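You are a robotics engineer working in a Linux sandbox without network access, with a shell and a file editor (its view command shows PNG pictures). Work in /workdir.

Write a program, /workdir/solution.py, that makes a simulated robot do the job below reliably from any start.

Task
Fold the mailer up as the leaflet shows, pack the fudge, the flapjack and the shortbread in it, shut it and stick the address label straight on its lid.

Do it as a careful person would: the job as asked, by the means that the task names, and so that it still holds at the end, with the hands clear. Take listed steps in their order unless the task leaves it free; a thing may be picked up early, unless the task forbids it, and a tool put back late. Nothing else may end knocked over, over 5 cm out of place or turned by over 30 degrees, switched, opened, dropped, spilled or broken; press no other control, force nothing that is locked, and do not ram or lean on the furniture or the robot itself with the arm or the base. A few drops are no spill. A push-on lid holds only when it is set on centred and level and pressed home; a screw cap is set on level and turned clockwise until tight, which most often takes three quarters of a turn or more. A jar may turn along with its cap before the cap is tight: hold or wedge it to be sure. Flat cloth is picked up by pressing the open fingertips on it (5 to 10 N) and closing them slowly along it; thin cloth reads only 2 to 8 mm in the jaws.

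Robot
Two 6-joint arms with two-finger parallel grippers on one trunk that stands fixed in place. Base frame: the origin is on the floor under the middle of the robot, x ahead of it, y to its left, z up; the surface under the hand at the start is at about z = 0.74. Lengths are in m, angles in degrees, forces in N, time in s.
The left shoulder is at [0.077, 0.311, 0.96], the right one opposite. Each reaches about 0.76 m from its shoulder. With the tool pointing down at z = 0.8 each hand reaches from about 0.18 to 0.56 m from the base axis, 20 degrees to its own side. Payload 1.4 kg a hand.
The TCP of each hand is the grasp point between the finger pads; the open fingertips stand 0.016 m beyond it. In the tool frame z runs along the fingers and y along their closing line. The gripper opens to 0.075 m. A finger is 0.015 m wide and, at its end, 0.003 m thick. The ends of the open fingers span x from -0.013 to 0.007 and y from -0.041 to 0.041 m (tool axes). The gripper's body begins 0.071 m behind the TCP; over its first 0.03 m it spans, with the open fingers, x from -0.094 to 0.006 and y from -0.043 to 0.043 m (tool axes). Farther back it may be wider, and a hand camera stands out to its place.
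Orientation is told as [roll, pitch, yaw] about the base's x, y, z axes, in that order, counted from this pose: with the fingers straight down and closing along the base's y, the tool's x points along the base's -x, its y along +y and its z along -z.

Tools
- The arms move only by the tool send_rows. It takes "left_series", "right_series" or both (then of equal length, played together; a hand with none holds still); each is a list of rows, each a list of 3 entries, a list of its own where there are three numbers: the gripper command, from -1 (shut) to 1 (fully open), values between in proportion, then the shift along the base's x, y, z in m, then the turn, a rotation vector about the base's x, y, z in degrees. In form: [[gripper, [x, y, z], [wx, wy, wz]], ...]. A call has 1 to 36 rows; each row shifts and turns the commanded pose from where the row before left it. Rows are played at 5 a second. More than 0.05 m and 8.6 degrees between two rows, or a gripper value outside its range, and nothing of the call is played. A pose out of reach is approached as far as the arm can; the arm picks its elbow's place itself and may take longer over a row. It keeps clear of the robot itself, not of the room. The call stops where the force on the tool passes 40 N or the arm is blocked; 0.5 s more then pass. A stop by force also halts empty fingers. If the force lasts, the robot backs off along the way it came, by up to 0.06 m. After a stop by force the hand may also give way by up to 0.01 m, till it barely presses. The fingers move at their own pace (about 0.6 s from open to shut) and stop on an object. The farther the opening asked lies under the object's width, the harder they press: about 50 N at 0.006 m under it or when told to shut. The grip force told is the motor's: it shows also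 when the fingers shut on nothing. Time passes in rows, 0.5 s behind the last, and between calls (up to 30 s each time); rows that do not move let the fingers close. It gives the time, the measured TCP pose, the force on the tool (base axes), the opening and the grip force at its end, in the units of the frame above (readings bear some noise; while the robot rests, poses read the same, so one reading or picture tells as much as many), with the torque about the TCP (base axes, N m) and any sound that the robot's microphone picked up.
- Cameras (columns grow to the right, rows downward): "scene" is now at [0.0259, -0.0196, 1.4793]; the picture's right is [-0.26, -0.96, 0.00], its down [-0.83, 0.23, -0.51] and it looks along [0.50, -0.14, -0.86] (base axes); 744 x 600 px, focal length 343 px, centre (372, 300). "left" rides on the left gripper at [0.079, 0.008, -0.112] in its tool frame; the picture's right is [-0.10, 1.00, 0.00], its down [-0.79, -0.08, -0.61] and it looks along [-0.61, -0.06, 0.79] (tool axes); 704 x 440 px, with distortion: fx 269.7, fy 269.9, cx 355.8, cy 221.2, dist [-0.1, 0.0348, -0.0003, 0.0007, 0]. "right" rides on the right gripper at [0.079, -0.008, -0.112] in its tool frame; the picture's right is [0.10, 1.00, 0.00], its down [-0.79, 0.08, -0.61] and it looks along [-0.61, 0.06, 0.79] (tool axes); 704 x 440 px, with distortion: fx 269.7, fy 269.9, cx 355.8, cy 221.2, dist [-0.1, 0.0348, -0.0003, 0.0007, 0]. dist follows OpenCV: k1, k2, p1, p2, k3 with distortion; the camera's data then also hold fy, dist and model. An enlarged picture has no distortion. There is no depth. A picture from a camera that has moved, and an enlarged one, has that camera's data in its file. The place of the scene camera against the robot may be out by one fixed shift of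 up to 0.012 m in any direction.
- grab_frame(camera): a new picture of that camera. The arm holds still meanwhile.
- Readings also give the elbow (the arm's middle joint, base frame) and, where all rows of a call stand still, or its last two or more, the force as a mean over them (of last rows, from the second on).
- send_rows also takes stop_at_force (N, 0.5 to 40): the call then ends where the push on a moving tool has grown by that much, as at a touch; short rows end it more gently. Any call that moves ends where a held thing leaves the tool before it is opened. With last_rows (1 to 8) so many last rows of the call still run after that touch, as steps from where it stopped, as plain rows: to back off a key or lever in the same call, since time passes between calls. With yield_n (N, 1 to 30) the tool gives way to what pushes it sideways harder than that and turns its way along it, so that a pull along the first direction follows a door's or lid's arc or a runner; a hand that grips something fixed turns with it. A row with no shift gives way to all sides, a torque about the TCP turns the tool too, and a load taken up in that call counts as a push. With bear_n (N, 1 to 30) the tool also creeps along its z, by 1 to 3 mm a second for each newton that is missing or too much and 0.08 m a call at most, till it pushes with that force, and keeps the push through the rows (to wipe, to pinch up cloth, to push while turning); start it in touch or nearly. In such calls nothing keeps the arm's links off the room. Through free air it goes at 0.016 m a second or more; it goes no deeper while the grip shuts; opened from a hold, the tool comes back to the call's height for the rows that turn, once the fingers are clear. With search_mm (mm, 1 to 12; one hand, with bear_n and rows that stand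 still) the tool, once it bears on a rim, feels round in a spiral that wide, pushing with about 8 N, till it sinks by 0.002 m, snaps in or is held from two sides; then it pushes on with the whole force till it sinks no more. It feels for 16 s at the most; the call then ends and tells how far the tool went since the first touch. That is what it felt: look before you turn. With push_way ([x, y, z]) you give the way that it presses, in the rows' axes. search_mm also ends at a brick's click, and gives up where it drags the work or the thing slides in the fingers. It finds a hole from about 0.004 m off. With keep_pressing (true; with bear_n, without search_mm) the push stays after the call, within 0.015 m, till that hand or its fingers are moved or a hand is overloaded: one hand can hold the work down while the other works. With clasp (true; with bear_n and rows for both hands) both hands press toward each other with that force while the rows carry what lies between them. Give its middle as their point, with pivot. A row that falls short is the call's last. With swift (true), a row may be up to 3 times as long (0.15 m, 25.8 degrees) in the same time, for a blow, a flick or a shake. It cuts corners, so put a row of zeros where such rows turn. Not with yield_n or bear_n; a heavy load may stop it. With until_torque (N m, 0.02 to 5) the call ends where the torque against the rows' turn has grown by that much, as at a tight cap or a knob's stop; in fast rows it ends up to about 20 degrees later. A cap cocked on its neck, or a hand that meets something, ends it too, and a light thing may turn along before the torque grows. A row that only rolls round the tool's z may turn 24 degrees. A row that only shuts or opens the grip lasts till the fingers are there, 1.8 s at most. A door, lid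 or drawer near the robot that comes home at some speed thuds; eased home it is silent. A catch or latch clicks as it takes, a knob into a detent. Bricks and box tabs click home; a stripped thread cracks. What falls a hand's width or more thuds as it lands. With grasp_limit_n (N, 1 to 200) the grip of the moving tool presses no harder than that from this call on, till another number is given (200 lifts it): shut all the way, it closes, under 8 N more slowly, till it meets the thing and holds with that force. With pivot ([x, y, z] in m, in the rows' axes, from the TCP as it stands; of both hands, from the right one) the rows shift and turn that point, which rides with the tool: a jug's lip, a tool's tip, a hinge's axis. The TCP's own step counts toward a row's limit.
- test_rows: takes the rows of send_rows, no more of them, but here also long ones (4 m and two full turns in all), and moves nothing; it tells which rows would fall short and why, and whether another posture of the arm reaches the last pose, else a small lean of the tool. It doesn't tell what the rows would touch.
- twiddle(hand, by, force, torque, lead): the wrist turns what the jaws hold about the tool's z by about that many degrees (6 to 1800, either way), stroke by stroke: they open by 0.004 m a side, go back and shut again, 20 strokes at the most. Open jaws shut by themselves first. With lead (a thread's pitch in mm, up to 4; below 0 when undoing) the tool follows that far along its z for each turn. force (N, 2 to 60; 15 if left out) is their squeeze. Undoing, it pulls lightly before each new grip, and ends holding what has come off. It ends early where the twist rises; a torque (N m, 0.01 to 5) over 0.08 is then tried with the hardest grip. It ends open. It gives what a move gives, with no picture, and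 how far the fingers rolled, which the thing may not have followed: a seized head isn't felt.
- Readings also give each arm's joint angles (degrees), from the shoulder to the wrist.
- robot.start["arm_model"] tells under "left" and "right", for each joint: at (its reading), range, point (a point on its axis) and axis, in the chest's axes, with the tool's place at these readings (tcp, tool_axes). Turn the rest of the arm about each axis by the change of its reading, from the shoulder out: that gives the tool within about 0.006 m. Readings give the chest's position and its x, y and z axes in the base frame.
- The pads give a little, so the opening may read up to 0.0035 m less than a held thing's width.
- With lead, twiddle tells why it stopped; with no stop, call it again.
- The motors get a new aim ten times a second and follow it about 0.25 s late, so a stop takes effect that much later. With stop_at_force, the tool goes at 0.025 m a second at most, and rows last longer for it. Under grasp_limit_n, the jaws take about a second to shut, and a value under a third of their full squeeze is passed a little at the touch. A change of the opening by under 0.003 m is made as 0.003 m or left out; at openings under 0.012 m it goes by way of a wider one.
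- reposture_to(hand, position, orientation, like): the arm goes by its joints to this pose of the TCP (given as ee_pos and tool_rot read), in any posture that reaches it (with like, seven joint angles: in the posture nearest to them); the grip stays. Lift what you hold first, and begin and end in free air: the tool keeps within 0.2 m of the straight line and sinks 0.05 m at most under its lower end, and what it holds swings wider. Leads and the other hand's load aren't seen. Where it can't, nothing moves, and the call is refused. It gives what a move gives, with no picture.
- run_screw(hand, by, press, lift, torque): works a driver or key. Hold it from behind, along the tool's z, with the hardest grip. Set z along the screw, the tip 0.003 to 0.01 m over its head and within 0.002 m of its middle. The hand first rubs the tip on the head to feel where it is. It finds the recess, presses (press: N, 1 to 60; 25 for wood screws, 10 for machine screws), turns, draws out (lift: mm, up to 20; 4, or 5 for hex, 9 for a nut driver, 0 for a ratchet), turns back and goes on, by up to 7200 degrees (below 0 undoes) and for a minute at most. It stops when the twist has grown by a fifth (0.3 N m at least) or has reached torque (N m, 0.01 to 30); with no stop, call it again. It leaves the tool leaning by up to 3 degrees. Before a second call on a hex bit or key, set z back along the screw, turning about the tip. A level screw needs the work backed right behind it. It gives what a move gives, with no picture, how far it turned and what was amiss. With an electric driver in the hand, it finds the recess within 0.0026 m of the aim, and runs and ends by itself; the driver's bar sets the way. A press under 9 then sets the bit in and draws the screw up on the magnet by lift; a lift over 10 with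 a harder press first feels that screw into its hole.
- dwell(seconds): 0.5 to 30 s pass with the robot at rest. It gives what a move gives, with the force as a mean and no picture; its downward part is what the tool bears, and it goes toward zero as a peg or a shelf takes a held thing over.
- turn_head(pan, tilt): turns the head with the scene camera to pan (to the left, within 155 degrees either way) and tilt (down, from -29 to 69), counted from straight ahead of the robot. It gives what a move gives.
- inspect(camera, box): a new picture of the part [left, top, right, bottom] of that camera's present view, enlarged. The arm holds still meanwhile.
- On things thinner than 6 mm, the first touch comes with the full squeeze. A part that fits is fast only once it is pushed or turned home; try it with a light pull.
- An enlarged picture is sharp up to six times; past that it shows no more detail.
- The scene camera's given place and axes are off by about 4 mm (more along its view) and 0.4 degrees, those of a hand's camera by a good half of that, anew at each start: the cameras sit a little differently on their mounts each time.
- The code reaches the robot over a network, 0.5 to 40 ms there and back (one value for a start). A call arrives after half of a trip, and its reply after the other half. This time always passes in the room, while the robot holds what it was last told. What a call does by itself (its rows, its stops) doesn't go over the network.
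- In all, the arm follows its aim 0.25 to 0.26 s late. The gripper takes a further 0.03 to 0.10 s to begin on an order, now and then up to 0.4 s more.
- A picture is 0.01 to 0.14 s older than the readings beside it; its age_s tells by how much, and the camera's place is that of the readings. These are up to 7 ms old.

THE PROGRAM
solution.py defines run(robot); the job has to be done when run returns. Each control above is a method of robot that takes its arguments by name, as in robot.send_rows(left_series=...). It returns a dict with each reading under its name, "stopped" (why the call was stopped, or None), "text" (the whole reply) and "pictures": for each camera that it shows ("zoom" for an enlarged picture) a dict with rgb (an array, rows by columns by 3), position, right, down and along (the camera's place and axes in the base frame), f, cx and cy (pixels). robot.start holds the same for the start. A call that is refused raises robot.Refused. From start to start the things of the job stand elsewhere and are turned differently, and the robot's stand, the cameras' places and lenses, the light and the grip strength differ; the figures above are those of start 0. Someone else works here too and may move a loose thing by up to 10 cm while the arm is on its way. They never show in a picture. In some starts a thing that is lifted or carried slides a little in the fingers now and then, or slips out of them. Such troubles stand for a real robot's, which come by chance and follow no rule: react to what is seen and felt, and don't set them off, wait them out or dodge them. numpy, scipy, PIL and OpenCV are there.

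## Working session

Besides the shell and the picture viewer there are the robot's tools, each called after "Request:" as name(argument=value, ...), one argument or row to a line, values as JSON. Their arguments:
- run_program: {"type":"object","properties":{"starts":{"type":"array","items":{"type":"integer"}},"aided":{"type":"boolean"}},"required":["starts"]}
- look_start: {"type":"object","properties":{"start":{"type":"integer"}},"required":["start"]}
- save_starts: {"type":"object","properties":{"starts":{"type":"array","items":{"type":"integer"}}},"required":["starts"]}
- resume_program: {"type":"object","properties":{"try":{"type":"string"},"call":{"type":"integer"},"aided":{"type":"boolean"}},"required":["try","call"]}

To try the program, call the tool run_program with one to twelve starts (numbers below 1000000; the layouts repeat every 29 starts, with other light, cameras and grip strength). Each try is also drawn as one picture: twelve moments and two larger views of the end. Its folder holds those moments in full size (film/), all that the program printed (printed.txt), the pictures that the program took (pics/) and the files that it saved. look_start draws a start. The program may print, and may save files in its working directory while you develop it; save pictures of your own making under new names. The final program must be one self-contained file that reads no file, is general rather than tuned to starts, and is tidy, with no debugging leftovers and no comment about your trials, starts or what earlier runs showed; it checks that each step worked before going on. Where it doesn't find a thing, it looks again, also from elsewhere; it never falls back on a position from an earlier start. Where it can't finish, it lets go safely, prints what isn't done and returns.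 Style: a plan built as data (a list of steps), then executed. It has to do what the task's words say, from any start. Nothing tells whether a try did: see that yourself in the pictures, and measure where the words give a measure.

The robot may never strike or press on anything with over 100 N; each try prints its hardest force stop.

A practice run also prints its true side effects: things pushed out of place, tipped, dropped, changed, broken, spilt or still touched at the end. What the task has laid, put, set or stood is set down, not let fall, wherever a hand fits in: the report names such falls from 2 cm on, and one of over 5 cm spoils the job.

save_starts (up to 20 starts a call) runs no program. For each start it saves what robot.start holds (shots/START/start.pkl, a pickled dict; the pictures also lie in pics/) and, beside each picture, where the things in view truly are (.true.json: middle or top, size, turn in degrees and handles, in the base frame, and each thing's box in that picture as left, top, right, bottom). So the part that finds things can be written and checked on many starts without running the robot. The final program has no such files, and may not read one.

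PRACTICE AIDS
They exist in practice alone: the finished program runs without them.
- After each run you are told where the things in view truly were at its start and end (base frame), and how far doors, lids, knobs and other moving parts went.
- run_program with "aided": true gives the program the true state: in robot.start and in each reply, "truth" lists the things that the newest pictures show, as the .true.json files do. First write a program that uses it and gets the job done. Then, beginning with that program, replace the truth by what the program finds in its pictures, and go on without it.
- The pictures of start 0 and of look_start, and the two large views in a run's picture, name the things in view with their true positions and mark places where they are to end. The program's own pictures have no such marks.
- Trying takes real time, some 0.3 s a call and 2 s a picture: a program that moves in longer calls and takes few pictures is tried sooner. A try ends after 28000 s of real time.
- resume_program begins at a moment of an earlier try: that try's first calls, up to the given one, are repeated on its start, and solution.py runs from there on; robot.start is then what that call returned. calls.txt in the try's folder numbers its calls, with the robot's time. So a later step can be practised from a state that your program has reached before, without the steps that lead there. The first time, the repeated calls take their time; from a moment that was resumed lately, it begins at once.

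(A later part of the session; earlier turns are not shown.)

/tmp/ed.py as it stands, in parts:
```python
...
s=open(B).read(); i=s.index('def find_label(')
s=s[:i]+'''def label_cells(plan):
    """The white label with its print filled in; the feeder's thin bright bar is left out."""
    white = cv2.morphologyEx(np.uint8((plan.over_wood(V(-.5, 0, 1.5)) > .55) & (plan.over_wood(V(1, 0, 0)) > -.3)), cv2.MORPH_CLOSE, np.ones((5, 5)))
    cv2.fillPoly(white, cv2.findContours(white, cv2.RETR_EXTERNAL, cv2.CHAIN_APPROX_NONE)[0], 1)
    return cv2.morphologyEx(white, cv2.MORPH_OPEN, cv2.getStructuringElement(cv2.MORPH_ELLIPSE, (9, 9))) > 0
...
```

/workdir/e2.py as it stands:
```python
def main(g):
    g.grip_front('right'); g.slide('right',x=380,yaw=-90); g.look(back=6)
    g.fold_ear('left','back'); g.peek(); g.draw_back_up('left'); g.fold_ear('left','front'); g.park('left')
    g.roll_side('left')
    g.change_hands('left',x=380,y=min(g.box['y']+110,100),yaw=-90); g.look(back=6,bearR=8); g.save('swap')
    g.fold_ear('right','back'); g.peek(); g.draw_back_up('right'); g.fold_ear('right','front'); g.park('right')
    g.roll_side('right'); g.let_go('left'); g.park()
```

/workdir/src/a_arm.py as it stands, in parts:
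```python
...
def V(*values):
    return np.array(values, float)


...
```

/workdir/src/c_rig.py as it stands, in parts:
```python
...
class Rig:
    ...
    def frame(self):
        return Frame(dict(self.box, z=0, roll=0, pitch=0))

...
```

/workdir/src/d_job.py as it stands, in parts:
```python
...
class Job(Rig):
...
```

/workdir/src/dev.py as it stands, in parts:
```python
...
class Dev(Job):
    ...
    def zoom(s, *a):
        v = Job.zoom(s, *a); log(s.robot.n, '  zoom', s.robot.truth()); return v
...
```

```bash
cd /workdir && for r in 082_start2 079_start5 079_start6 075_start0 075_start1; do echo "# $r"; ./lf $r | awk '/== saved 18/{f=1} /== saved 19/{f=0} f' | grep -E 'fit|tuck_flap|insist' | sed -E 's/(top|inner)[LR]=[0-9]+ ?//g; s/M\([^)]*\)//' | head -17 | cut -c1-130; done
```

```text
# 082_start2
 fit (455.7 -33.8|-92.8) lid=35 flap=48 q0.77 
370 617s tuck_flap:1476 r [0.4 0.8 0.4][0 -0.2 0.1] F[-1 3 3] w59.6/0  flap=53 lid=32 
371 618s tuck_flap:1478 r [0.2 0.2 0.9][-0.1 -0.3 0.2] F[-2 3 1] w59.6/0  flap=53 lid=32 
372 620s tuck_flap:1480 r [0.5 0.6 -2.9][0 -0.4 0.1] F[-1 4 2] w59.6/1  flap=70 lid=41 
373 622s tuck_flap:1480 r [1.4 -0.2 -1.7][-0.6 -0.6 -0.3] F[-2 2 2] w59.6/1  flap=81 lid=48 
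374 624s tuck_flap:1480 r [2.2 -0.8 0.5][-0.7 -0.9 -0.3] F[0 -1 3] w59.8/1  flap=93 lid=51 
375 625s tuck_flap:1480 r [2.6 -1.4 1.8][-0.4 -0.8 -0.3] F[0 -4 3] w59.8/1  flap=102 lid=51 
376 626s tuck_flap:1480 r [2.5 1.1 2 ][0.1 -0.9 -0.3] F[-2 -1 4] w59.8/1  flap=112 lid=52 
377 627s tuck_flap:1484 r [2.6 -0.9 -3.2][-0.7 -0.8 -0.2] F[-1 1 3] w59.8/2  flap=112 lid=58 
378 628s tuck_flap:1484 r [2.5 -0.4 -4.1][-0.4 -0.7 -0.3] F[-2 0 3] w59.8/2  flap=112 lid=64 
379 629s tuck_flap:1484 r [1.9 0.4 -4.5][-0.3 -0.9 -0.4] F[-1 2 4] w59.8/2  flap=112 lid=67 
380 630s insist:701 r [1.7 0.1 -4.5][-0.3 -1 -0.3] F[1 -1 0] w60.1/2  flap=112 lid=67 
381 631s insist:701 r [2 -0.1 -4.3][-0.3 -1.1 -0.4] F[-1 0 1] w59.8/1  flap=112 lid=67 
382 632s tuck_flap:1487 r [0.3 1.2 -1.2][0.6 -0.7 -0.5] F[1 -2 4] w68.0/1  flap=105 lid=67 
383 633s tuck_flap:1487 r [0.6 4.5 1.3][1.4 -0.7 -0.6] F[-5 5 4] w75.0/0  flap=104 lid=68 
384 634s tuck_flap:1487 r [0.5 1.5 -8.6][0.5 -0.9 -0.2] F[1 -3 3] w75.0/0  lid=84 flap=95 
386 637s tuck_flap:1489 r [0.8 2.6 -2.9][1.1 -1 -0.3] F[0 0 9] w75.0/0  lid=91 flap=88 
# 079_start5
 fit (439.6 -24.2|-90.1) lid=36 flap=56 q0.75 
343 581s tuck_flap:1451 r [-0.1 1.6 2.2][0.4 0.3 0.6] F[-3 7 3] w60.1/0  flap=49 lid=36 
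347 585s tuck_flap:1453 r [1 -0.4 0.4][0.1 -0.1 -0.2] F[-2 5 2] w60.1/0  flap=53 lid=36 
348 587s tuck_flap:1455 r [1 -1.1 -3.6][-0.1 -0.2 0 ] F[0 1 2] w60.1/0  flap=65 lid=44 
349 589s tuck_flap:1455 r [2 -2.6 -1.8][-0.8 0.1 -0.1] F[-1 1 2] w60.3/0  flap=74 lid=52 
350 590s tuck_flap:1455 r [2.4 -5.3 3.1][-1.1 0 -0.1] F[-1 -1 4] w60.3/2  flap=82 lid=54 
351 591s tuck_flap:1455 r [2.3 -6.4 3.8][-1 -0.1 -0.4] F[-1 -3 2] w60.3/1  flap=91 lid=54 
352 592s tuck_flap:1455 r [2.4 -5.8 2.3][-0.6 -0.1 -0.4] F[-1 -3 4] w60.3/1  flap=101 lid=55 
353 593s insist:680 r [2.4 -2.9 2.2][-0.1 -0.1 -0.3] F[0 -5 1] w60.3/2  flap=105 lid=55 
354 595s tuck_flap:1459 r [4 1 -0.3][0.2 -0.3 -0.4] F[-3 0 2] w60.3/2  flap=111 lid=58 
355 596s tuck_flap:1459 r [4.8 2.1 -0 ][0.7 -0.4 -0.3] F[-1 0 2] w60.3/2  flap=112 lid=61 
356 597s tuck_flap:1459 r [4.8 2.8 0.1][0.9 -0.3 -0.3] F[-1 0 3] w60.3/2  flap=112 lid=64 
357 598s tuck_flap:1462 r [3.8 3.9 4.2][2.1 0.3 -0.6] F[2 0 4] w68.4/1  flap=105 lid=64 
358 599s tuck_flap:1462 r [3.3 7 6 ][2.7 -0.1 -0.7] F[1 -2 5] w74.9/0  flap=104 lid=64 
359 600s tuck_flap:1462 r [3.8 3.3 -5.1][1.4 -0.6 -0.4] F[-1 -1 4] w74.9/0  lid=84 flap=96 
361 604s tuck_flap:1464 r [3.6 3.7 -0.1][2 -0.6 -0.3] F[1 -1 9] w74.9/0  lid=91 flap=88 
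363 616s tuck_flap:1467 r [1 -0.2 -3.6][0.2 -0.6 -0.1] F[-3 6 -2] w74.9/0  lid=91 flap=88 
# 079_start6
 fit (455.8 -18.6|-89.6) lid=39 flap=65 q0.76 flap~2.1
343 598s tuck_flap:1451 r [1.5 1.9 -2.5][-0.3 0 0.2] F[-6 11 3] w60.1/0  flap=53 lid=38 
346 600s tuck_flap:1453 r [0.5 -0.5 3.1][-0.2 -0 0.1] F[-1 4 2] w60.1/0  flap=61 lid=37 
347 602s tuck_flap:1455 r [0.5 0.8 1.3][-0.2 0.1 0.2] F[-1 2 2] w60.1/0  flap=67 lid=43 
348 604s tuck_flap:1455 r [1.8 -1.2 0.5][-0.7 -0.1 -0.1] F[-1 2 2] w60.3/0  flap=78 lid=50 
349 605s tuck_flap:1455 r [2.8 -1.8 1.9][-1.1 -0.3 -0.4] F[-1 0 3] w60.5/1  flap=91 lid=53 
350 606s tuck_flap:1455 r [3.4 -4 4.7][-1.1 -1.1 -0.4] F[1 -3 2] w60.5/1  flap=98 lid=53 
351 608s tuck_flap:1455 r [3.5 -3.7 5.7][-1.1 -0.9 -0.5] F[1 -4 2] w60.5/1  flap=106 lid=53 
352 608s insist:680 r [3.7 1.3 3.7][-0.3 -0.8 -0.4] F[3 -10 1] w60.5/1  flap=114 lid=54 
353 610s tuck_flap:1459 r [3.7 2 1 ][-0.4 -0.9 -0.3] F[-1 1 3] w60.3/1  flap=115 lid=56 
354 611s tuck_flap:1459 r [2.9 2.8 1.3][0.1 -0.4 -0.4] F[-1 1 3] w60.5/1  flap=116 lid=60 
355 612s tuck_flap:1459 r [2.8 3.7 1.1][0.3 -0.8 -0.5] F[-1 0 0] w60.5/1  flap=116 lid=63 
356 613s tuck_flap:1462 r [-0.8 2.9 4.1][1.2 -0.5 -0.4] F[0 1 4] w68.0/3  flap=106 lid=63 
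357 614s tuck_flap:1462 r [0 6.3 6.3][1.8 -0.1 -0.3] F[0 -2 4] w75.1/0  flap=105 lid=64 
358 615s tuck_flap:1462 r [0.8 3.6 -1.7][1.1 -0.2 -0.3] F[1 -2 5] w75.1/0  lid=80 flap=98 
360 619s tuck_flap:1464 r [0.2 4 -0.3][1 -0.4 -0.2] F[-2 4 7] w75.1/0  lid=91 flap=88 
362 631s tuck_flap:1467 r [1.4 1.5 -1.4][0.2 -0.5 -0.2] F[0 -1 -1] w75.1/0  lid=91 flap=88 
# 075_start0
 fit (450.6 -24.0|-89.6) lid=41 flap=53 q0.70 flap~2.0
319 553s tuck_flap:1408 r [0.8 1.6 1.4][0.6 0 0.2] F[-1 2 2] w60.2/0  flap=52 lid=36 
321 555s tuck_flap:1410 r [0.9 -0.4 -0.5][-0 -0.2 -0.1] F[-1 3 2] w60.2/0  flap=59 lid=36 
322 557s tuck_flap:1412 r [0.8 -1.8 -4.9][-1 -0.5 -0.2] F[-1 3 3] w60.2/1  flap=72 lid=44 
323 559s tuck_flap:1412 r [2.1 0.6 -1.6][-0.2 -0.3 -0.4] F[0 -1 2] w60.0/0  flap=81 lid=50 
324 560s tuck_flap:1412 r [2.8 -4.9 -3.1][-1.4 -0.7 -0.3] F[-2 1 3] w60.2/1  flap=88 lid=56 
325 561s tuck_flap:1412 r [2.9 -7.5 -0.8][-1.5 -0.8 -0.2] F[-1 -3 4] w60.2/2  flap=95 lid=56 
326 562s tuck_flap:1412 r [3.1 -6.9 -0.6][-1.4 -0.9 -0.5] F[-1 -4 3] w60.2/1  flap=104 lid=57 
327 563s insist:668 r [3.3 -2.9 -0.8][-0.6 -1 -0.4] F[1 -5 3] w60.2/2  flap=110 lid=57 
328 564s tuck_flap:1416 r [4.7 1.5 -4.1][-0.4 -0.8 -0.5] F[3 -7 3] w60.2/1  flap=116 lid=59 
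329 566s tuck_flap:1416 r [4.7 5.7 -3.2][0.7 -0.6 -0.7] F[4 -7 2] w60.2/1  flap=120 lid=60 
330 567s tuck_flap:1416 r [4.7 7.5 -1.8][1.1 -1 -0.9] F[-1 0 3] w60.2/2  flap=121 lid=61 
331 568s tuck_flap:1419 r [3.2 7 1.4][2 -0.8 -0.9] F[1 -2 3] w68.2/2  flap=112 lid=61 
332 569s tuck_flap:1419 r [2.7 10.5 3.6][3.1 -0.8 -0.9] F[-1 1 5] w75.0/0  flap=106 lid=62 
333 570s tuck_flap:1419 r [3.6 6.4 -9.2][1.5 -1.1 -0.5] F[2 -3 3] w75.0/0  lid=85 flap=94 
334 572s tuck_flap:1421 l [-1.2 -1.9 -6.4][-0.6 0.7 -0 ] F[0 -6 -5] w0.0/36  lid=85 flap=94 
335 573s tuck_flap:1422 r [3.9 6.9 -2.3][2.3 -1.3 -0.5] F[1 -2 9] w75.0/0  lid=91 flap=88 
# 075_start1
 fit (446.1 -28.9|-86.3) lid=36 flap=47 q0.79 
320 559s tuck_flap:1408 r [2.1 0.5 -2.7][0.2 -0.1 0 ] F[2 -8 -5] w59.6/0  flap=51 lid=33 
324 563s tuck_flap:1410 r [-0.5 -0.6 -0.2][-0.1 -0.2 -0 ] F[6 -12 -4] w59.6/0  flap=51 lid=33 
325 565s tuck_flap:1412 r [0.1 -0.5 -2.3][-0.5 -0.1 -0.2] F[-2 5 3] w59.8/0  flap=70 lid=41 
326 567s tuck_flap:1412 r [0.8 -1.5 2 ][-0.6 -0.1 -0.3] F[-2 4 3] w60.1/1  flap=78 lid=48 
327 568s tuck_flap:1412 r [1.5 -2.5 3.7][-0.7 -0.5 -0.1] F[-1 -1 3] w60.1/2  flap=90 lid=51 
328 569s tuck_flap:1412 r [1.7 -4.4 4.1][-0.6 -0.4 0.1] F[-1 -4 4] w59.9/1  flap=97 lid=52 
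329 570s tuck_flap:1412 r [1.7 -3.4 4 ][-0.7 -0.3 -0.1] F[-1 -2 4] w59.9/1  flap=106 lid=53 
330 571s insist:668 r [1.7 -2.2 3.3][-0.3 -0.3 -0.2] F[0 -5 1] w59.9/1  flap=108 lid=53 
331 572s tuck_flap:1416 r [2.3 -1 0.3][-0.5 -0.4 -0.1] F[-3 4 2] w59.9/1  flap=111 lid=58 
332 574s tuck_flap:1416 r [2.1 -0.8 -0.3][-0.5 -0.3 -0.3] F[-2 2 3] w60.1/2  flap=112 lid=63 
333 575s tuck_flap:1416 r [2.1 -0 -0.9][-0.4 -0.2 -0.4] F[-1 0 3] w60.1/2  flap=112 lid=66 
334 576s tuck_flap:1419 r [1.2 1.9 1.7][0.7 0.1 -0.5] F[0 0 3] w68.0/0  flap=105 lid=66 
335 577s tuck_flap:1419 r [0.9 4.5 3.7][1.8 -0 -0.5] F[1 -2 5] w75.0/0  flap=104 lid=66 
336 578s tuck_flap:1419 r [1.4 0.3 -7.8][0.3 -0.6 -0.4] F[1 -1 3] w75.0/0  lid=85 flap=94 
337 580s tuck_flap:1421 l [-0.4 0.8 -7.4][-0.3 0.4 -0.3] F[1 1 0] w0.0/43  lid=85 flap=94 
338 581s tuck_flap:1422 r [1.3 1.1 -2 ][0.6 -0.6 -0.3] F[1 -3 9] w75.0/0  lid=91 flap=88 
```

```bash
cd /workdir; grep -n "PEEK" -r e2.py | head
```

```text
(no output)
```

```bash
cd /workdir && cat > e.py <<'E'
TRIES=1
LAST=19
class D2(Dev):
    def move(s,paths,*a,**k):
        import sys
        n=sys._getframe(1).f_code.co_name
        r=Dev.move(s,paths,*a,**k)
        if n=='tuck_flap' and 'right' in paths and 49<s.robot.T.get('mailer lid',{}).get('now',0)<80:
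            s.robot.grab_frame(camera='left'); s.robot.grab_frame(camera='right'); Job.zoom(s, s.frame.origin + s.frame.R @ V(0, -20, 80), 120)
        return r
DEV=D2
E
./mk 082_start4 18; ./lf 082_start7 | awk '/== saved 03/{f=1} f' | head -34 | cut -c1-200
```

```text
resume 082_start4 312
== saved 03 at call 86 141s M(373 -148 1|-89) back=64
87 144s slide:1059 r [0.2 2.3 -0.2][0.7 0 0.5] F[1 -1 3] w2.1/52 M(375 -148 1|-89) back=64
88 149s set_back:1111 l [-1.8 -3.1 2.5][0 0.1 -0.2] F[-2 -3 2] w41.1/0 M(375 -148 1|-89) 
90 152s set_back:1113 l [0.8 1.6 1.1][-0.5 -0.2 0.1] F[0 2 2] w2.1/52 M(375 -148 1|-89) 
91 155s release_front:1034 r [0 5.8 -1.9][1 0.4 0.5] F[1 2 0] w68.4/0 M(379 -150 1|-89) front=45 back=71
92 156s release_front:1035 r [1.2 -2 -5.8][-0.5 -0.1 0.3] F[-1 1 -4] w68.6/0 M(379 -150 1|-89) front=45 back=71
94 164s set_back:1118 l [8.4 10 5.2][0.3 -5.3 1.5] F[-5 -3 18] w2.1/52 M(369 -153 1|-96) bearL=-44 back=148 front=44
95 165s insist:701 l [7.8 7.8 3 ][0.8 -4.7 1.3] F[-3 -2 22] w2.1/52 M(369 -153 1|-97) bearL=-45 back=149 front=44
96 166s insist:701 l [9.4 8.2 2.5][1.2 -4.3 1.1] F[-7 -4 24] w2.1/52 M(368 -153 1|-97) bearL=-45 back=150 front=44
97 STOP stopped in row 2 (left hand): the arm was blocked; the commanded pose 
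97 167s insist:701 l [0 0 0][0 0 0] F[-1 -1 1] w2.1/52 stops so far: 1 M(370 -161 5|-99 t4) bearL=-43 back=147 front=44
98 STOP stopped in row 5 (left hand): the arm was blocked; the commanded pose 
98 169s insist:703 l [0 0 0][0 0 0] F[-1 0 2] w2.1/52 r [0 0 0][0 0 0] F[2 0 0] w0.0/38 stops so far: 2 M(367 -164 5|-99 t4) bearL=-44 back=147 front=44
!! step 4 crease the back wall [('set_back', 1119), ('insist', 703), ('move', 1690), ('move', 658)] Trouble('the arm was stopped: stopped in row 5 (left hand): the arm was blocked; the commanded pose 
99 171s withdraw:745 l [-3.3 -2.3 -3.4][-0.1 1.3 -0.3] F[0 0 2] w17.9/0 stops so far: 2 M(363 -165 0|-98) bearL=-18 wingL=4 back=124 front=44
100 172s withdraw:745 l [-13 -10 -19.6][-2.2 4.3 -0.4] F[4 5 -3] w18.2/1 stops so far: 2 M(331 -137 13|-82 t11) bearL=-30 back=101
101 174s withdraw:745 l [-12.9 -11 -20.9][-2.4 4.7 -0.7] F[-1 0 -3] w17.9/0 stops so far: 2 M(319 -135 1|-76) bearL=-23 
102 177s park:730 l [-13.5 -9.1 -18.3][3.1 4.1 -2 ] F[1 4 2] stops so far: 2 M(319 -135 0|-76) bearR=-13 
103 178s park:730 r [0.2 0.7 -0.4][0.3 0 -0.1] F[0 2 0] w0.0/38 stops so far: 2 M(319 -135 0|-76) bearR=-13 
 fit (377.9 -137.4|-91.9) front=47 back=73 lid=-2 bearR=-2 q0.09 
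 fit (373.2 -135.1|-93.2) front=-2 back=70 lid=-2 bearR=-2 q0.10 front~3.3
 fit (370.3 -138.4|-94.3) front=16 back=69 lid=-2 bearR=-2 q0.12 front~1.5
 fit (377.4 -138.6|-91.8) front=38 back=63 lid=-2 bearR=-2 q0.10 
 fit (377.5 -137.5|-92.1) front=48 back=73 lid=-2 bearR=-2 q0.10 
 fit (374.6 -135.2|-92.8) front=65 back=71 lid=-2 bearR=-2 q0.10 front~6.0
 fit (319.7 -136.0|-76.4) front=43 back=74 lid=-2 bearR=-2 q0.48 
 fit (319.7 -136.0|-76.3) back=74 lid=-2 bearR=-2 q0.41 front~3.4
 fit (319.9 -135.9|-76.3) front=43 back=74 lid=-2 bearR=-2 q0.48 
 fit (319.8 -135.9|-76.4) front=43 back=74 lid=-2 bearR=-2 q0.48 
 fit (319.7 -136.0|-76.4) front=43 back=74 lid=-2 bearR=-2 q0.48 
 fit (319.6 -136.0|-76.4) front=44 back=74 lid=-2 bearR=-2 q0.48 
 fit (319.7 -136.0|-76.4) front=44 back=74 lid=-2 bearR=-2 q0.48 
 fit (319.7 -136.0|-76.3) back=74 lid=-2 bearR=-2 q0.41 front~3.4
 fit (319.9 -135.9|-76.3) front=43 back=74 lid=-2 bearR=-2 q0.48 
```

Request:
resume_program(
  try="082_start4",
  call=312,
  aided=true,
)

```text
start 4: the program ran to its end; ended at 586 s after 48 calls; force stops 0; side effects: none; picture: runs/083_start4/film.png
truly, at the start (base frame, m): mailer middle [0.44, -0.002, 0.741], turned -61.0 degrees; fudge middle [0.502, 0.286, 0.756], turned -84.0 degrees; mailer inside top [0.443, 0.0, 0.743], turned -61.0 degrees; flapjack middle [0.588, 0.3, 0.756], turned -81.0 degrees; shortbread middle [0.674, 0.313, 0.756], turned -78.0 degrees; address label middle [0.478, -0.372, 0.815], turned -72.0 degrees; mailer left inner wall middle [0.338, 0.18, 0.741], turned to 0.0 degrees (shut 90.0, open 0.0); mailer left wall top middle [0.356, 0.148, 0.741], turned to 0.0 degrees (shut 90.0, open 0.0); mailer left back ear middle [0.463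, 0.151, 0.741], turned to 0.0 degrees (shut 90.0, open 0.0); mailer left outer wall middle [0.375, 0.114, 0.741], turned to 0.0 degrees (shut 90.0, open 0.0); mailer left lid wing middle [0.551, 0.19, 0.741], turned to 0.0 degrees (shut 90.0, open 0.0); label feeder middle [0.514, -0.36, 0.777], turned -72.0 degrees; home bakes board middle [0.588, 0.3, 0.744], turned -81.0 degrees; mailer left front ear middle [0.297, 0.059, 0.741], turned to -0.0 degrees (shut 90.0, open 0.0); orange t-shirt middle [0.42, 0.511, 0.751], its own corners (two of the hem, then the upper outer ends) [[0.54, 0.535, 0.753], [0.538, 0.47, 0.749], [0.452, 0.441, 0.749], [0.453, 0.584, 0.751]], the middle of its top edge [0.545, 0.514, 0.748], 27% lying open; mailer back wall middle [0.524, 0.045, 0.741], turned to -0.0 degrees (shut 90.0, open 0.0)
truly, at the end (base frame, m): mailer middle [0.447, -0.026, 0.741], turned -88.0 degrees; mailer inside top [0.451, -0.025, 0.743], turned -88.0 degrees; flapjack middle [0.447, 0.029, 0.751], turned 3.0 degrees; shortbread middle [0.45, -0.028, 0.751], turned 1.0 degrees; address label middle [0.478, -0.372, 0.815], turned -72.0 degrees; orange t-shirt middle [0.42, 0.511, 0.751], its own corners (two of the hem, then the upper outer ends) [[0.54, 0.535, 0.753], [0.538, 0.47, 0.749], [0.452, 0.441, 0.749], [0.453, 0.584, 0.751]], the middle of its top edge [0.545, 0.514, 0.748], 27% lying open; label feeder middle [0.514, -0.36, 0.777], turned -72.0 degrees; mailer right wall top middle [0.45, -0.121, 0.811], turned to 81.1 degrees (shut 90.0, open 0.0); mailer right front ear middle [0.416, -0.122, 0.775], turned to 89.6 degrees (shut 90.0, open 0.0); mailer right outer wall middle [0.45, -0.124, 0.776], turned to 89.7 degrees (shut 90.0, open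 0.0); mailer right inner wall middle [0.45, -0.117, 0.778], turned to 98.2 degrees (shut 90.0, open 0.0); mailer right lid wing middle [0.451, -0.113, 0.782], turned to 89.1 degrees (shut 90.0, open 0.0); mailer left wall top middle [0.444, 0.07, 0.811], turned to 78.4 degrees (shut 90.0, open 0.0); mailer left front ear middle [0.41, 0.068, 0.775], turned to 89.6 degrees (shut 90.0, open 0.0); home bakes board middle [0.588, 0.3, 0.744], turned -81.0 degrees; mailer left outer wall middle [0.444, 0.073, 0.776], turned to 89.7 degrees (shut 90.0, open 0.0)
truly, parts that move: mailer left inner wall turns from 90 (shut) to 0 (open) degrees: 0 at the start, 0 to 109.5 on the way, 100.8 at the end; mailer left wall top turns from 90 (shut) to 0 (open) degrees: 0 at the start, 0 to 79.8 on the way, 78.4 at the end; mailer left back ear turns from 90 (shut) to 0 (open) degrees: 0 at the start, -49.8 to 137.1 on the way, 89.6 at the end; mailer left outer wall turns from 90 (shut) to 0 (open) degrees: 0 at the start, -1.6 to 90.2 on the way, 89.7 at the end; mailer left lid wing turns from 90 (shut) to 0 (open) degrees: 0 at the start, 0 to 89 on the way, 89 at the end; mailer left front ear turns from 90 (shut) to 0 (open) degrees: -0 at the start, -0 to 144.6 on the way, 89.6 at the end; mailer back wall turns from 90 (shut) to 0 (open) degrees: -0 at the start, -0.1 to 151.4 on the way, 91.1 at the end; mailer right front ear turns from 90 (shut) to 0 (open) degrees: -0 at the start, -0 to 146.2 on the way, 89.6 at the end
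```

```bash
cd /workdir && ./lf 083_start4 | sed -E 's/(top|inner)[LR]=[0-9]+ ?//g; s/M\([^)]*\)//' | cut -c1-130; ls runs/083_start4/pics
```

```text
/workdir/runs/083_start4
 fit (445.1 -23.8|-87.7) lid=37 flap=47 q0.76 
314 546s move:1758 l [0.1 -0.2 1.1][0.2 -0.2 -0.3] F[0 -2 1] w0.0/45  lid=35 flap=51 
315 548s move:1758 l [-1.4 -0.9 0.3][0 0.3 -0.4] F[-2 -1 16] w0.0/44  lid=35 flap=51
316 549s move:1758 r [1.3 0.9 -0.9][-0 0.2 0.1] F[5 -12 -4] w60.1/0  flap=51 lid=34 
317 550s move:1758 r [-0.6 0.3 1.1][0.2 0.2 0.4] F[2 -1 -1] w60.1/0  flap=51 lid=34 
318 551s move:1758 r [-0.5 0.2 -0 ][0.2 -0.1 -0 ] F[-1 1 0] w60.1/0  flap=51 lid=34 
319 552s move:1758 r [0.3 -1.1 -2 ][-0.2 -0.3 -0.1] F[-2 4 2] w60.1/0  flap=52 lid=34 
320 554s move:1758 r [0.4 -1.5 -1.7][0.1 -0 0.1] F[-2 4 3] w60.1/0  flap=69 lid=42 
321 556s move:1758 r [1.4 -2.8 0 ][-0.8 0 0 ] F[-1 -1 2] w60.2/1  flap=78 lid=49 
322 558s move:1758 r [1.9 -1.9 1.3][-0.5 0.3 -0.3] F[-2 1 4] w60.3/1  flap=93 lid=51 
326 559s move:1758 r [1.9 -4.2 3.9][-0.5 -0.2 -0.5] F[-1 -3 3] w60.3/1  flap=98 lid=51 
330 560s move:1758 r [2.1 -2.8 3.8][-0 -0.3 -0.4] F[-1 -2 4] w60.3/2  flap=108 lid=52 
334 561s move:1758 r [2.3 -3.8 -0.9][-0.7 -0.4 -0.1] F[-2 0 3] w60.3/1  flap=108 lid=58 
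338 563s move:1758 r [1.6 -4 -1.8][-0.4 -0.1 -0.2] F[-2 2 2] w60.4/2  flap=108 lid=64 
342 564s move:1758 r [1.6 -3.7 -2.2][-0.2 0.3 -0.1] F[1 -1 3] w60.3/1  flap=108 lid=66 
346 565s move:1758 r [1.6 -1.9 0.7][1.1 0 -0.3] F[0 -1 2] w68.5/0  flap=105 lid=66 
350 567s move:1758 r [1.9 1.2 2.6][1.3 -0.3 -0.4] F[2 -4 4] w74.7/0  flap=104 lid=67 
354 568s move:1758 r [2.2 -1.8 -6.4][0.5 -0.7 -0.1] F[1 -2 4] w74.7/1  lid=83 flap=96 
355 570s move:1758 l [-1.7 -2.3 -7.8][-1 0.5 -0.1] F[0 0 -3] w0.0/45  lid=84 flap=96 
356 571s move:1758 r [2 -0.9 -2.7][0.9 -0.9 -0.2] F[1 -2 10] w74.6/0  lid=91 flap=88 
357 wait 10  lid=91 flap=88 
358 583s move:1758 r [2.4 -1 -4.8][0.1 -1 -0.3] F[-1 2 -1] w74.6/0  lid=91 flap=88 
359 586s move:1758 l [1.8 2.5 -1 ][0.1 -0 0.2] F[1 3 1] w0.0/44 r [-5.2 -0.6 -2 ][-1 0.8 0.1] F[-2 5 0] w0.0/42  
 fit (444.6 -24.7|-88.1) lid=96 flap=88 q0.79 flap~4.0
 fit (444.3 -24.8|-87.9) lid=94 flap=85 q0.79 flap~4.0
 fit (443.1 -24.0|-87.7) lid=69 flap=50 q0.61 flap~3.8
== saved 19 at call 360 586s  
357_zoom.json
357_zoom.png
368_left.json
368_left.png
369_right.json
369_right.png
370_zoom.json
370_zoom.png
372_left.json
372_left.png
373_right.json
373_right.png
374_zoom.json
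374_zoom.png
376_left.json
376_left.png
377_right.json
377_right.png
378_zoom.json
378_zoom.png
380_left.json
380_left.png
381_right.json
381_right.png
382_zoom.json
382_zoom.png
384_left.json
384_left.png
385_right.json
385_right.png
386_zoom.json
386_zoom.png
388_left.json
388_left.png
389_right.json
389_right.png
390_zoom.json
390_zoom.png
392_left.json
392_left.png
393_right.json
393_right.png
394_zoom.json
394_zoom.png
396_left.json
396_left.png
397_right.json
397_right.png
398_zoom.json
398_zoom.png
405_zoom.json
405_zoom.png
```

```bash
cd /workdir && for r in $(ls runs | grep -E '^(07[459]|082)_'); do echo "# $r"; ./lf $r | awk '/== saved 03/{f=1} /== saved 04/{print; f=0} f' | grep -E 'insist|wait|saved 04|STOP|bearL=-[34]|fit' | sed -E 's/(top|inner)[LR]=[0-9]+ ?//g; s/front=[0-9]+//' | head -9 | cut -c1-150; done
```

```text
# 074_start4
# 075_start0
100 164s set_back:1069 l [4.3 4.4 2.8][-0.3 -3.7 1.8] F[-5 -3 19] w2.2/50 M(381 -71 1|-93) bearL=-49 back=149 
101 165s insist:668 l [4.9 4.3 2.2][0.3 -3 1.4] F[-4 -3 21] w2.0/50 M(380 -71 1|-94) bearL=-50 back=150 
102 166s insist:668 l [5 4.3 2 ][0.5 -2.7 1.2] F[-4 -4 22] w2.0/50 M(380 -71 1|-94) bearL=-50 back=151 
103 wait 10 M(378 -70 0|-95) bearL=-50 back=152 
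 fit (388.0 -70.5|-89.3)  bearR=-23 bearL=-11 q0.64 
 fit (388.0 -70.6|-89.3)  lid=-2 bearR=-23 bearL=-10 q0.57 
== saved 04 at call 109 190s M(385 -72 0|-90) bearR=-23
# 075_start1
 fit (384.9 -3.6|-91.8)  back=66 lid=-2 q0.62 
95 160s set_back:1069 l [2.7 4.1 1.7][-0.8 -3.2 1.7] F[-5 -2 20] w2.2/56 M(386 -23 1|-93) bearL=-49 back=150 
96 wait 10 M(384 -22 0|-95) bearL=-50 back=152 
 fit (382.9 -21.7|-91.1)  bearR=-23 bearL=-9 q0.63 
 fit (382.8 -21.7|-91.1)  bearR=-23 bearL=-9 q0.63 
== saved 04 at call 102 184s M(388 -26 0|-92) 
# 075_start2
# 075_start3
88 wait 10 M(381 -45 0|-92) bearL=-51 back=151 
 fit (380.7 -48.1|-90.1)  bearR=-21 bearL=-10 q0.66 
 fit (380.7 -48.1|-90.1)  bearR=-21 bearL=-10 q0.66 
== saved 04 at call 94 170s M(385 -46 0|-89) bearR=-20
# 079_start2
94 160s set_back:1094 l [4.7 5.4 4.5][0.4 -4.5 1.5] F[-6 -4 18] w2.1/50 M(356 -120 1|-95) bearL=-45 back=148 
95 161s insist:680 l [5.1 5.6 4.4][1.2 -3.9 1 ] F[-6 -5 21] w2.1/50 M(355 -119 1|-96) bearL=-46 back=149 
96 STOP stopped in row 2 (left hand): the arm was blocked; the commanded pose 
96 163s insist:680 l [0 0 0][0 0 0] F[0 0 -1] w2.1/50 stops so far: 1 M(359 -128 6|-98 t5) bearL=-44 back=147 
!! step 4 crease the back wall [('set_back', 1095), ('insist', 680), ('move', 1653), ('move', 638)] Trouble('the arm was stopped: stopped in row 2 (le
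 fit (378.0 -101.6|-88.2)  back=65 lid=-2 bearL=-2 q0.10 
 fit (371.2 -101.5|-89.0)  back=60 lid=-2 bearL=-2 q0.09 front~3.3
 fit (368.9 -101.8|-88.8)  back=59 lid=-2 bearL=-2 q0.09 front~1.8
 fit (373.8 -102.5|-87.7)  back=62 lid=-2 bearL=-2 q0.09 
# 079_start4
122 196s set_back:1094 l [-0.5 0.5 4.4][-0.4 -3.9 3.4] F[-4 -2 18] w2.1/59 M(380 -44 1|-91) bearL=-49 back=150 
123 197s insist:680 l [0.4 -0.2 4 ][0.4 -3.1 3 ] F[-4 -4 20] w2.0/58 M(380 -44 1|-91) bearL=-50 back=151 
124 198s insist:680 l [0.6 -0.3 3.5][1 -2.7 2.6] F[-3 -3 22] w2.0/58 M(379 -44 1|-92) bearL=-50 back=152 
125 199s insist:680 l [0.4 -1.1 0.9][1.1 -2.2 2.1] F[-3 -5 22] w2.0/58 M(378 -44 1|-92) bearL=-50 back=152 
126 wait 10 M(378 -43 1|-93) bearL=-50 back=153 
 fit (380.3 -44.0|-90.9)  bearR=-25 bearL=-9 q0.60 
 fit (380.1 -43.9|-90.9)  back=72 lid=-2 bearR=-3 bearL=-11 q0.43 back~1.6 lid~2.3 bearL~1.8 bearR~2.4
== saved 04 at call 132 223s M(381 -45 0|-91) bearR=-25
# 079_start5
117 188s set_back:1094 l [4.2 4.3 3.3][0.1 -4.3 1.6] F[-4 -2 20] w2.1/54 M(360 -136 1|-96) bearL=-47 back=149 
118 188s insist:680 l [4.9 4.1 3.1][0.8 -3.5 1.3] F[-4 -5 22] w2.1/54 M(360 -136 1|-96) bearL=-48 back=150 
119 189s insist:680 l [5.5 3.6 3 ][1.2 -3.2 1.1] F[-5 -2 21] w2.1/54 M(360 -135 1|-97) bearL=-48 back=151 
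120 190s insist:680 l [5 2.9 1.2][1.4 -3 0.6] F[-4 -3 22] w2.1/54 M(359 -135 1|-97) bearL=-49 back=151 
121 wait 10 M(358 -135 0|-98) bearL=-48 back=152 
 fit (381.2 -128.1|-90.3)  bearR=-23 bearL=-9 q0.63 
 fit (381.2 -128.1|-90.3)  bearR=-23 bearL=-9 q0.63 
== saved 04 at call 127 214s M(367 -135 0|-92) bearR=-23 
# 079_start6
98 176s set_back:1094 l [0.8 5.3 2 ][0.4 -3.6 3 ] F[-3 0 17] w2.3/55 M(389 -24 1|-90) bearL=-49 back=150 
99 wait 10 M(386 -23 1|-93) bearL=-50 back=152 
 fit (380.8 -28.6|-89.9)  bearR=-22 bearL=-10 q0.63 
 fit (380.6 -28.5|-89.9)  bearR=-22 bearL=-10 q0.63 
== saved 04 at call 105 200s M(389 -25 0|-90) 
# 082_start2
122 194s set_back:1118 l [6.2 5.4 3 ][0.6 -4.3 1.8] F[-5 -3 17] w2.1/50 M(358 -119 0|-94) bearL=-46 back=149 
123 195s insist:701 l [6.7 5.1 2.9][1.3 -3.7 1.3] F[-4 -3 20] w2.1/50 M(358 -119 1|-94) bearL=-47 back=150 
124 196s insist:701 l [6.8 5.2 2.8][1.4 -3.5 1.3] F[-4 -4 20] w2.1/50 M(358 -119 1|-95) bearL=-47 back=150 
125 197s insist:701 l [6.1 4.5 -0.1][1.3 -3.3 1.3] F[-3 -4 21] w2.1/50 M(357 -118 1|-95) bearL=-47 back=150 
126 wait 10 M(356 -118 1|-96) bearL=-46 back=151 
 fit (379.3 -122.9|-90.8)  bearR=-21 bearL=-10 q0.64 
 fit (379.2 -122.8|-90.8)  bearR=-22 bearL=-10 q0.63 
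== saved 04 at call 132 220s M(368 -118 0|-90) bearR=-21  
# 082_start4
87 149s set_back:1118 l [3.6 9.9 0.6][-0.1 -3.4 1.7] F[-5 -3 20] w2.2/58 M(378 -48 1|-93) bearL=-49 back=150 
88 wait 10 M(376 -47 0|-95) bearL=-50 back=151 
 fit (378.7 -48.0|-90.3)  bearR=-22 bearL=-10 q0.61 
 fit (378.4 -47.9|-90.3)  back=74 lid=-5 bearR=-4 bearL=-12 q0.45 lid~2.2 bearL~1.6 bearR~2.0
== saved 04 at call 94 173s M(379 -49 0|-91) bearR=-22
# 082_start7
94 164s set_back:1118 l [8.4 10 5.2][0.3 -5.3 1.5] F[-5 -3 18] w2.1/52 M(369 -153 1|-96) bearL=-44 back=148 
95 165s insist:701 l [7.8 7.8 3 ][0.8 -4.7 1.3] F[-3 -2 22] w2.1/52 M(369 -153 1|-97) bearL=-45 back=149 
96 166s insist:701 l [9.4 8.2 2.5][1.2 -4.3 1.1] F[-7 -4 24] w2.1/52 M(368 -153 1|-97) bearL=-45 back=150 
97 STOP stopped in row 2 (left hand): the arm was blocked; the commanded pose 
97 167s insist:701 l [0 0 0][0 0 0] F[-1 -1 1] w2.1/52 stops so far: 1 M(370 -161 5|-99 t4) bearL=-43 back=147 
98 STOP stopped in row 5 (left hand): the arm was blocked; the commanded pose 
98 169s insist:703 l [0 0 0][0 0 0] F[-1 0 2] w2.1/52 r [0 0 0][0 0 0] F[2 0 0] w0.0/38 stops so far: 2 M(367 -164 5|-99 t4) bearL=-44 back=147 
!! step 4 crease the back wall [('set_back', 1119), ('insist', 703), ('move', 1690), ('move', 658)] Trouble('the arm was stopped: stopped in row 5 (le
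100 172s withdraw:745 l [-13 -10 -19.6][-2.2 4.3 -0.4] F[4 5 -3] w18.2/1 stops so far: 2 M(331 -137 13|-82 t11) bearL=-30 back=101
# 082_start8
110 179s set_back:1118 l [-0.5 1.9 -1.4][-0.1 -3.5 2.9] F[-2 0 16] w2.2/51 M(374 -46 1|-91) bearL=-49 back=150 
111 wait 10 M(370 -44 1|-93) bearL=-50 back=152 
 fit (371.2 -44.8|-90.4)  bearR=-23 bearL=-10 q0.64 
 fit (371.3 -44.7|-90.4)  back=74 lid=-3 bearR=-18 bearL=-12 q0.48 back~1.6 lid~2.6 bearL~1.7 bearR~1.8
== saved 04 at call 117 204s M(371 -48 0|-91) bearR=-23
```

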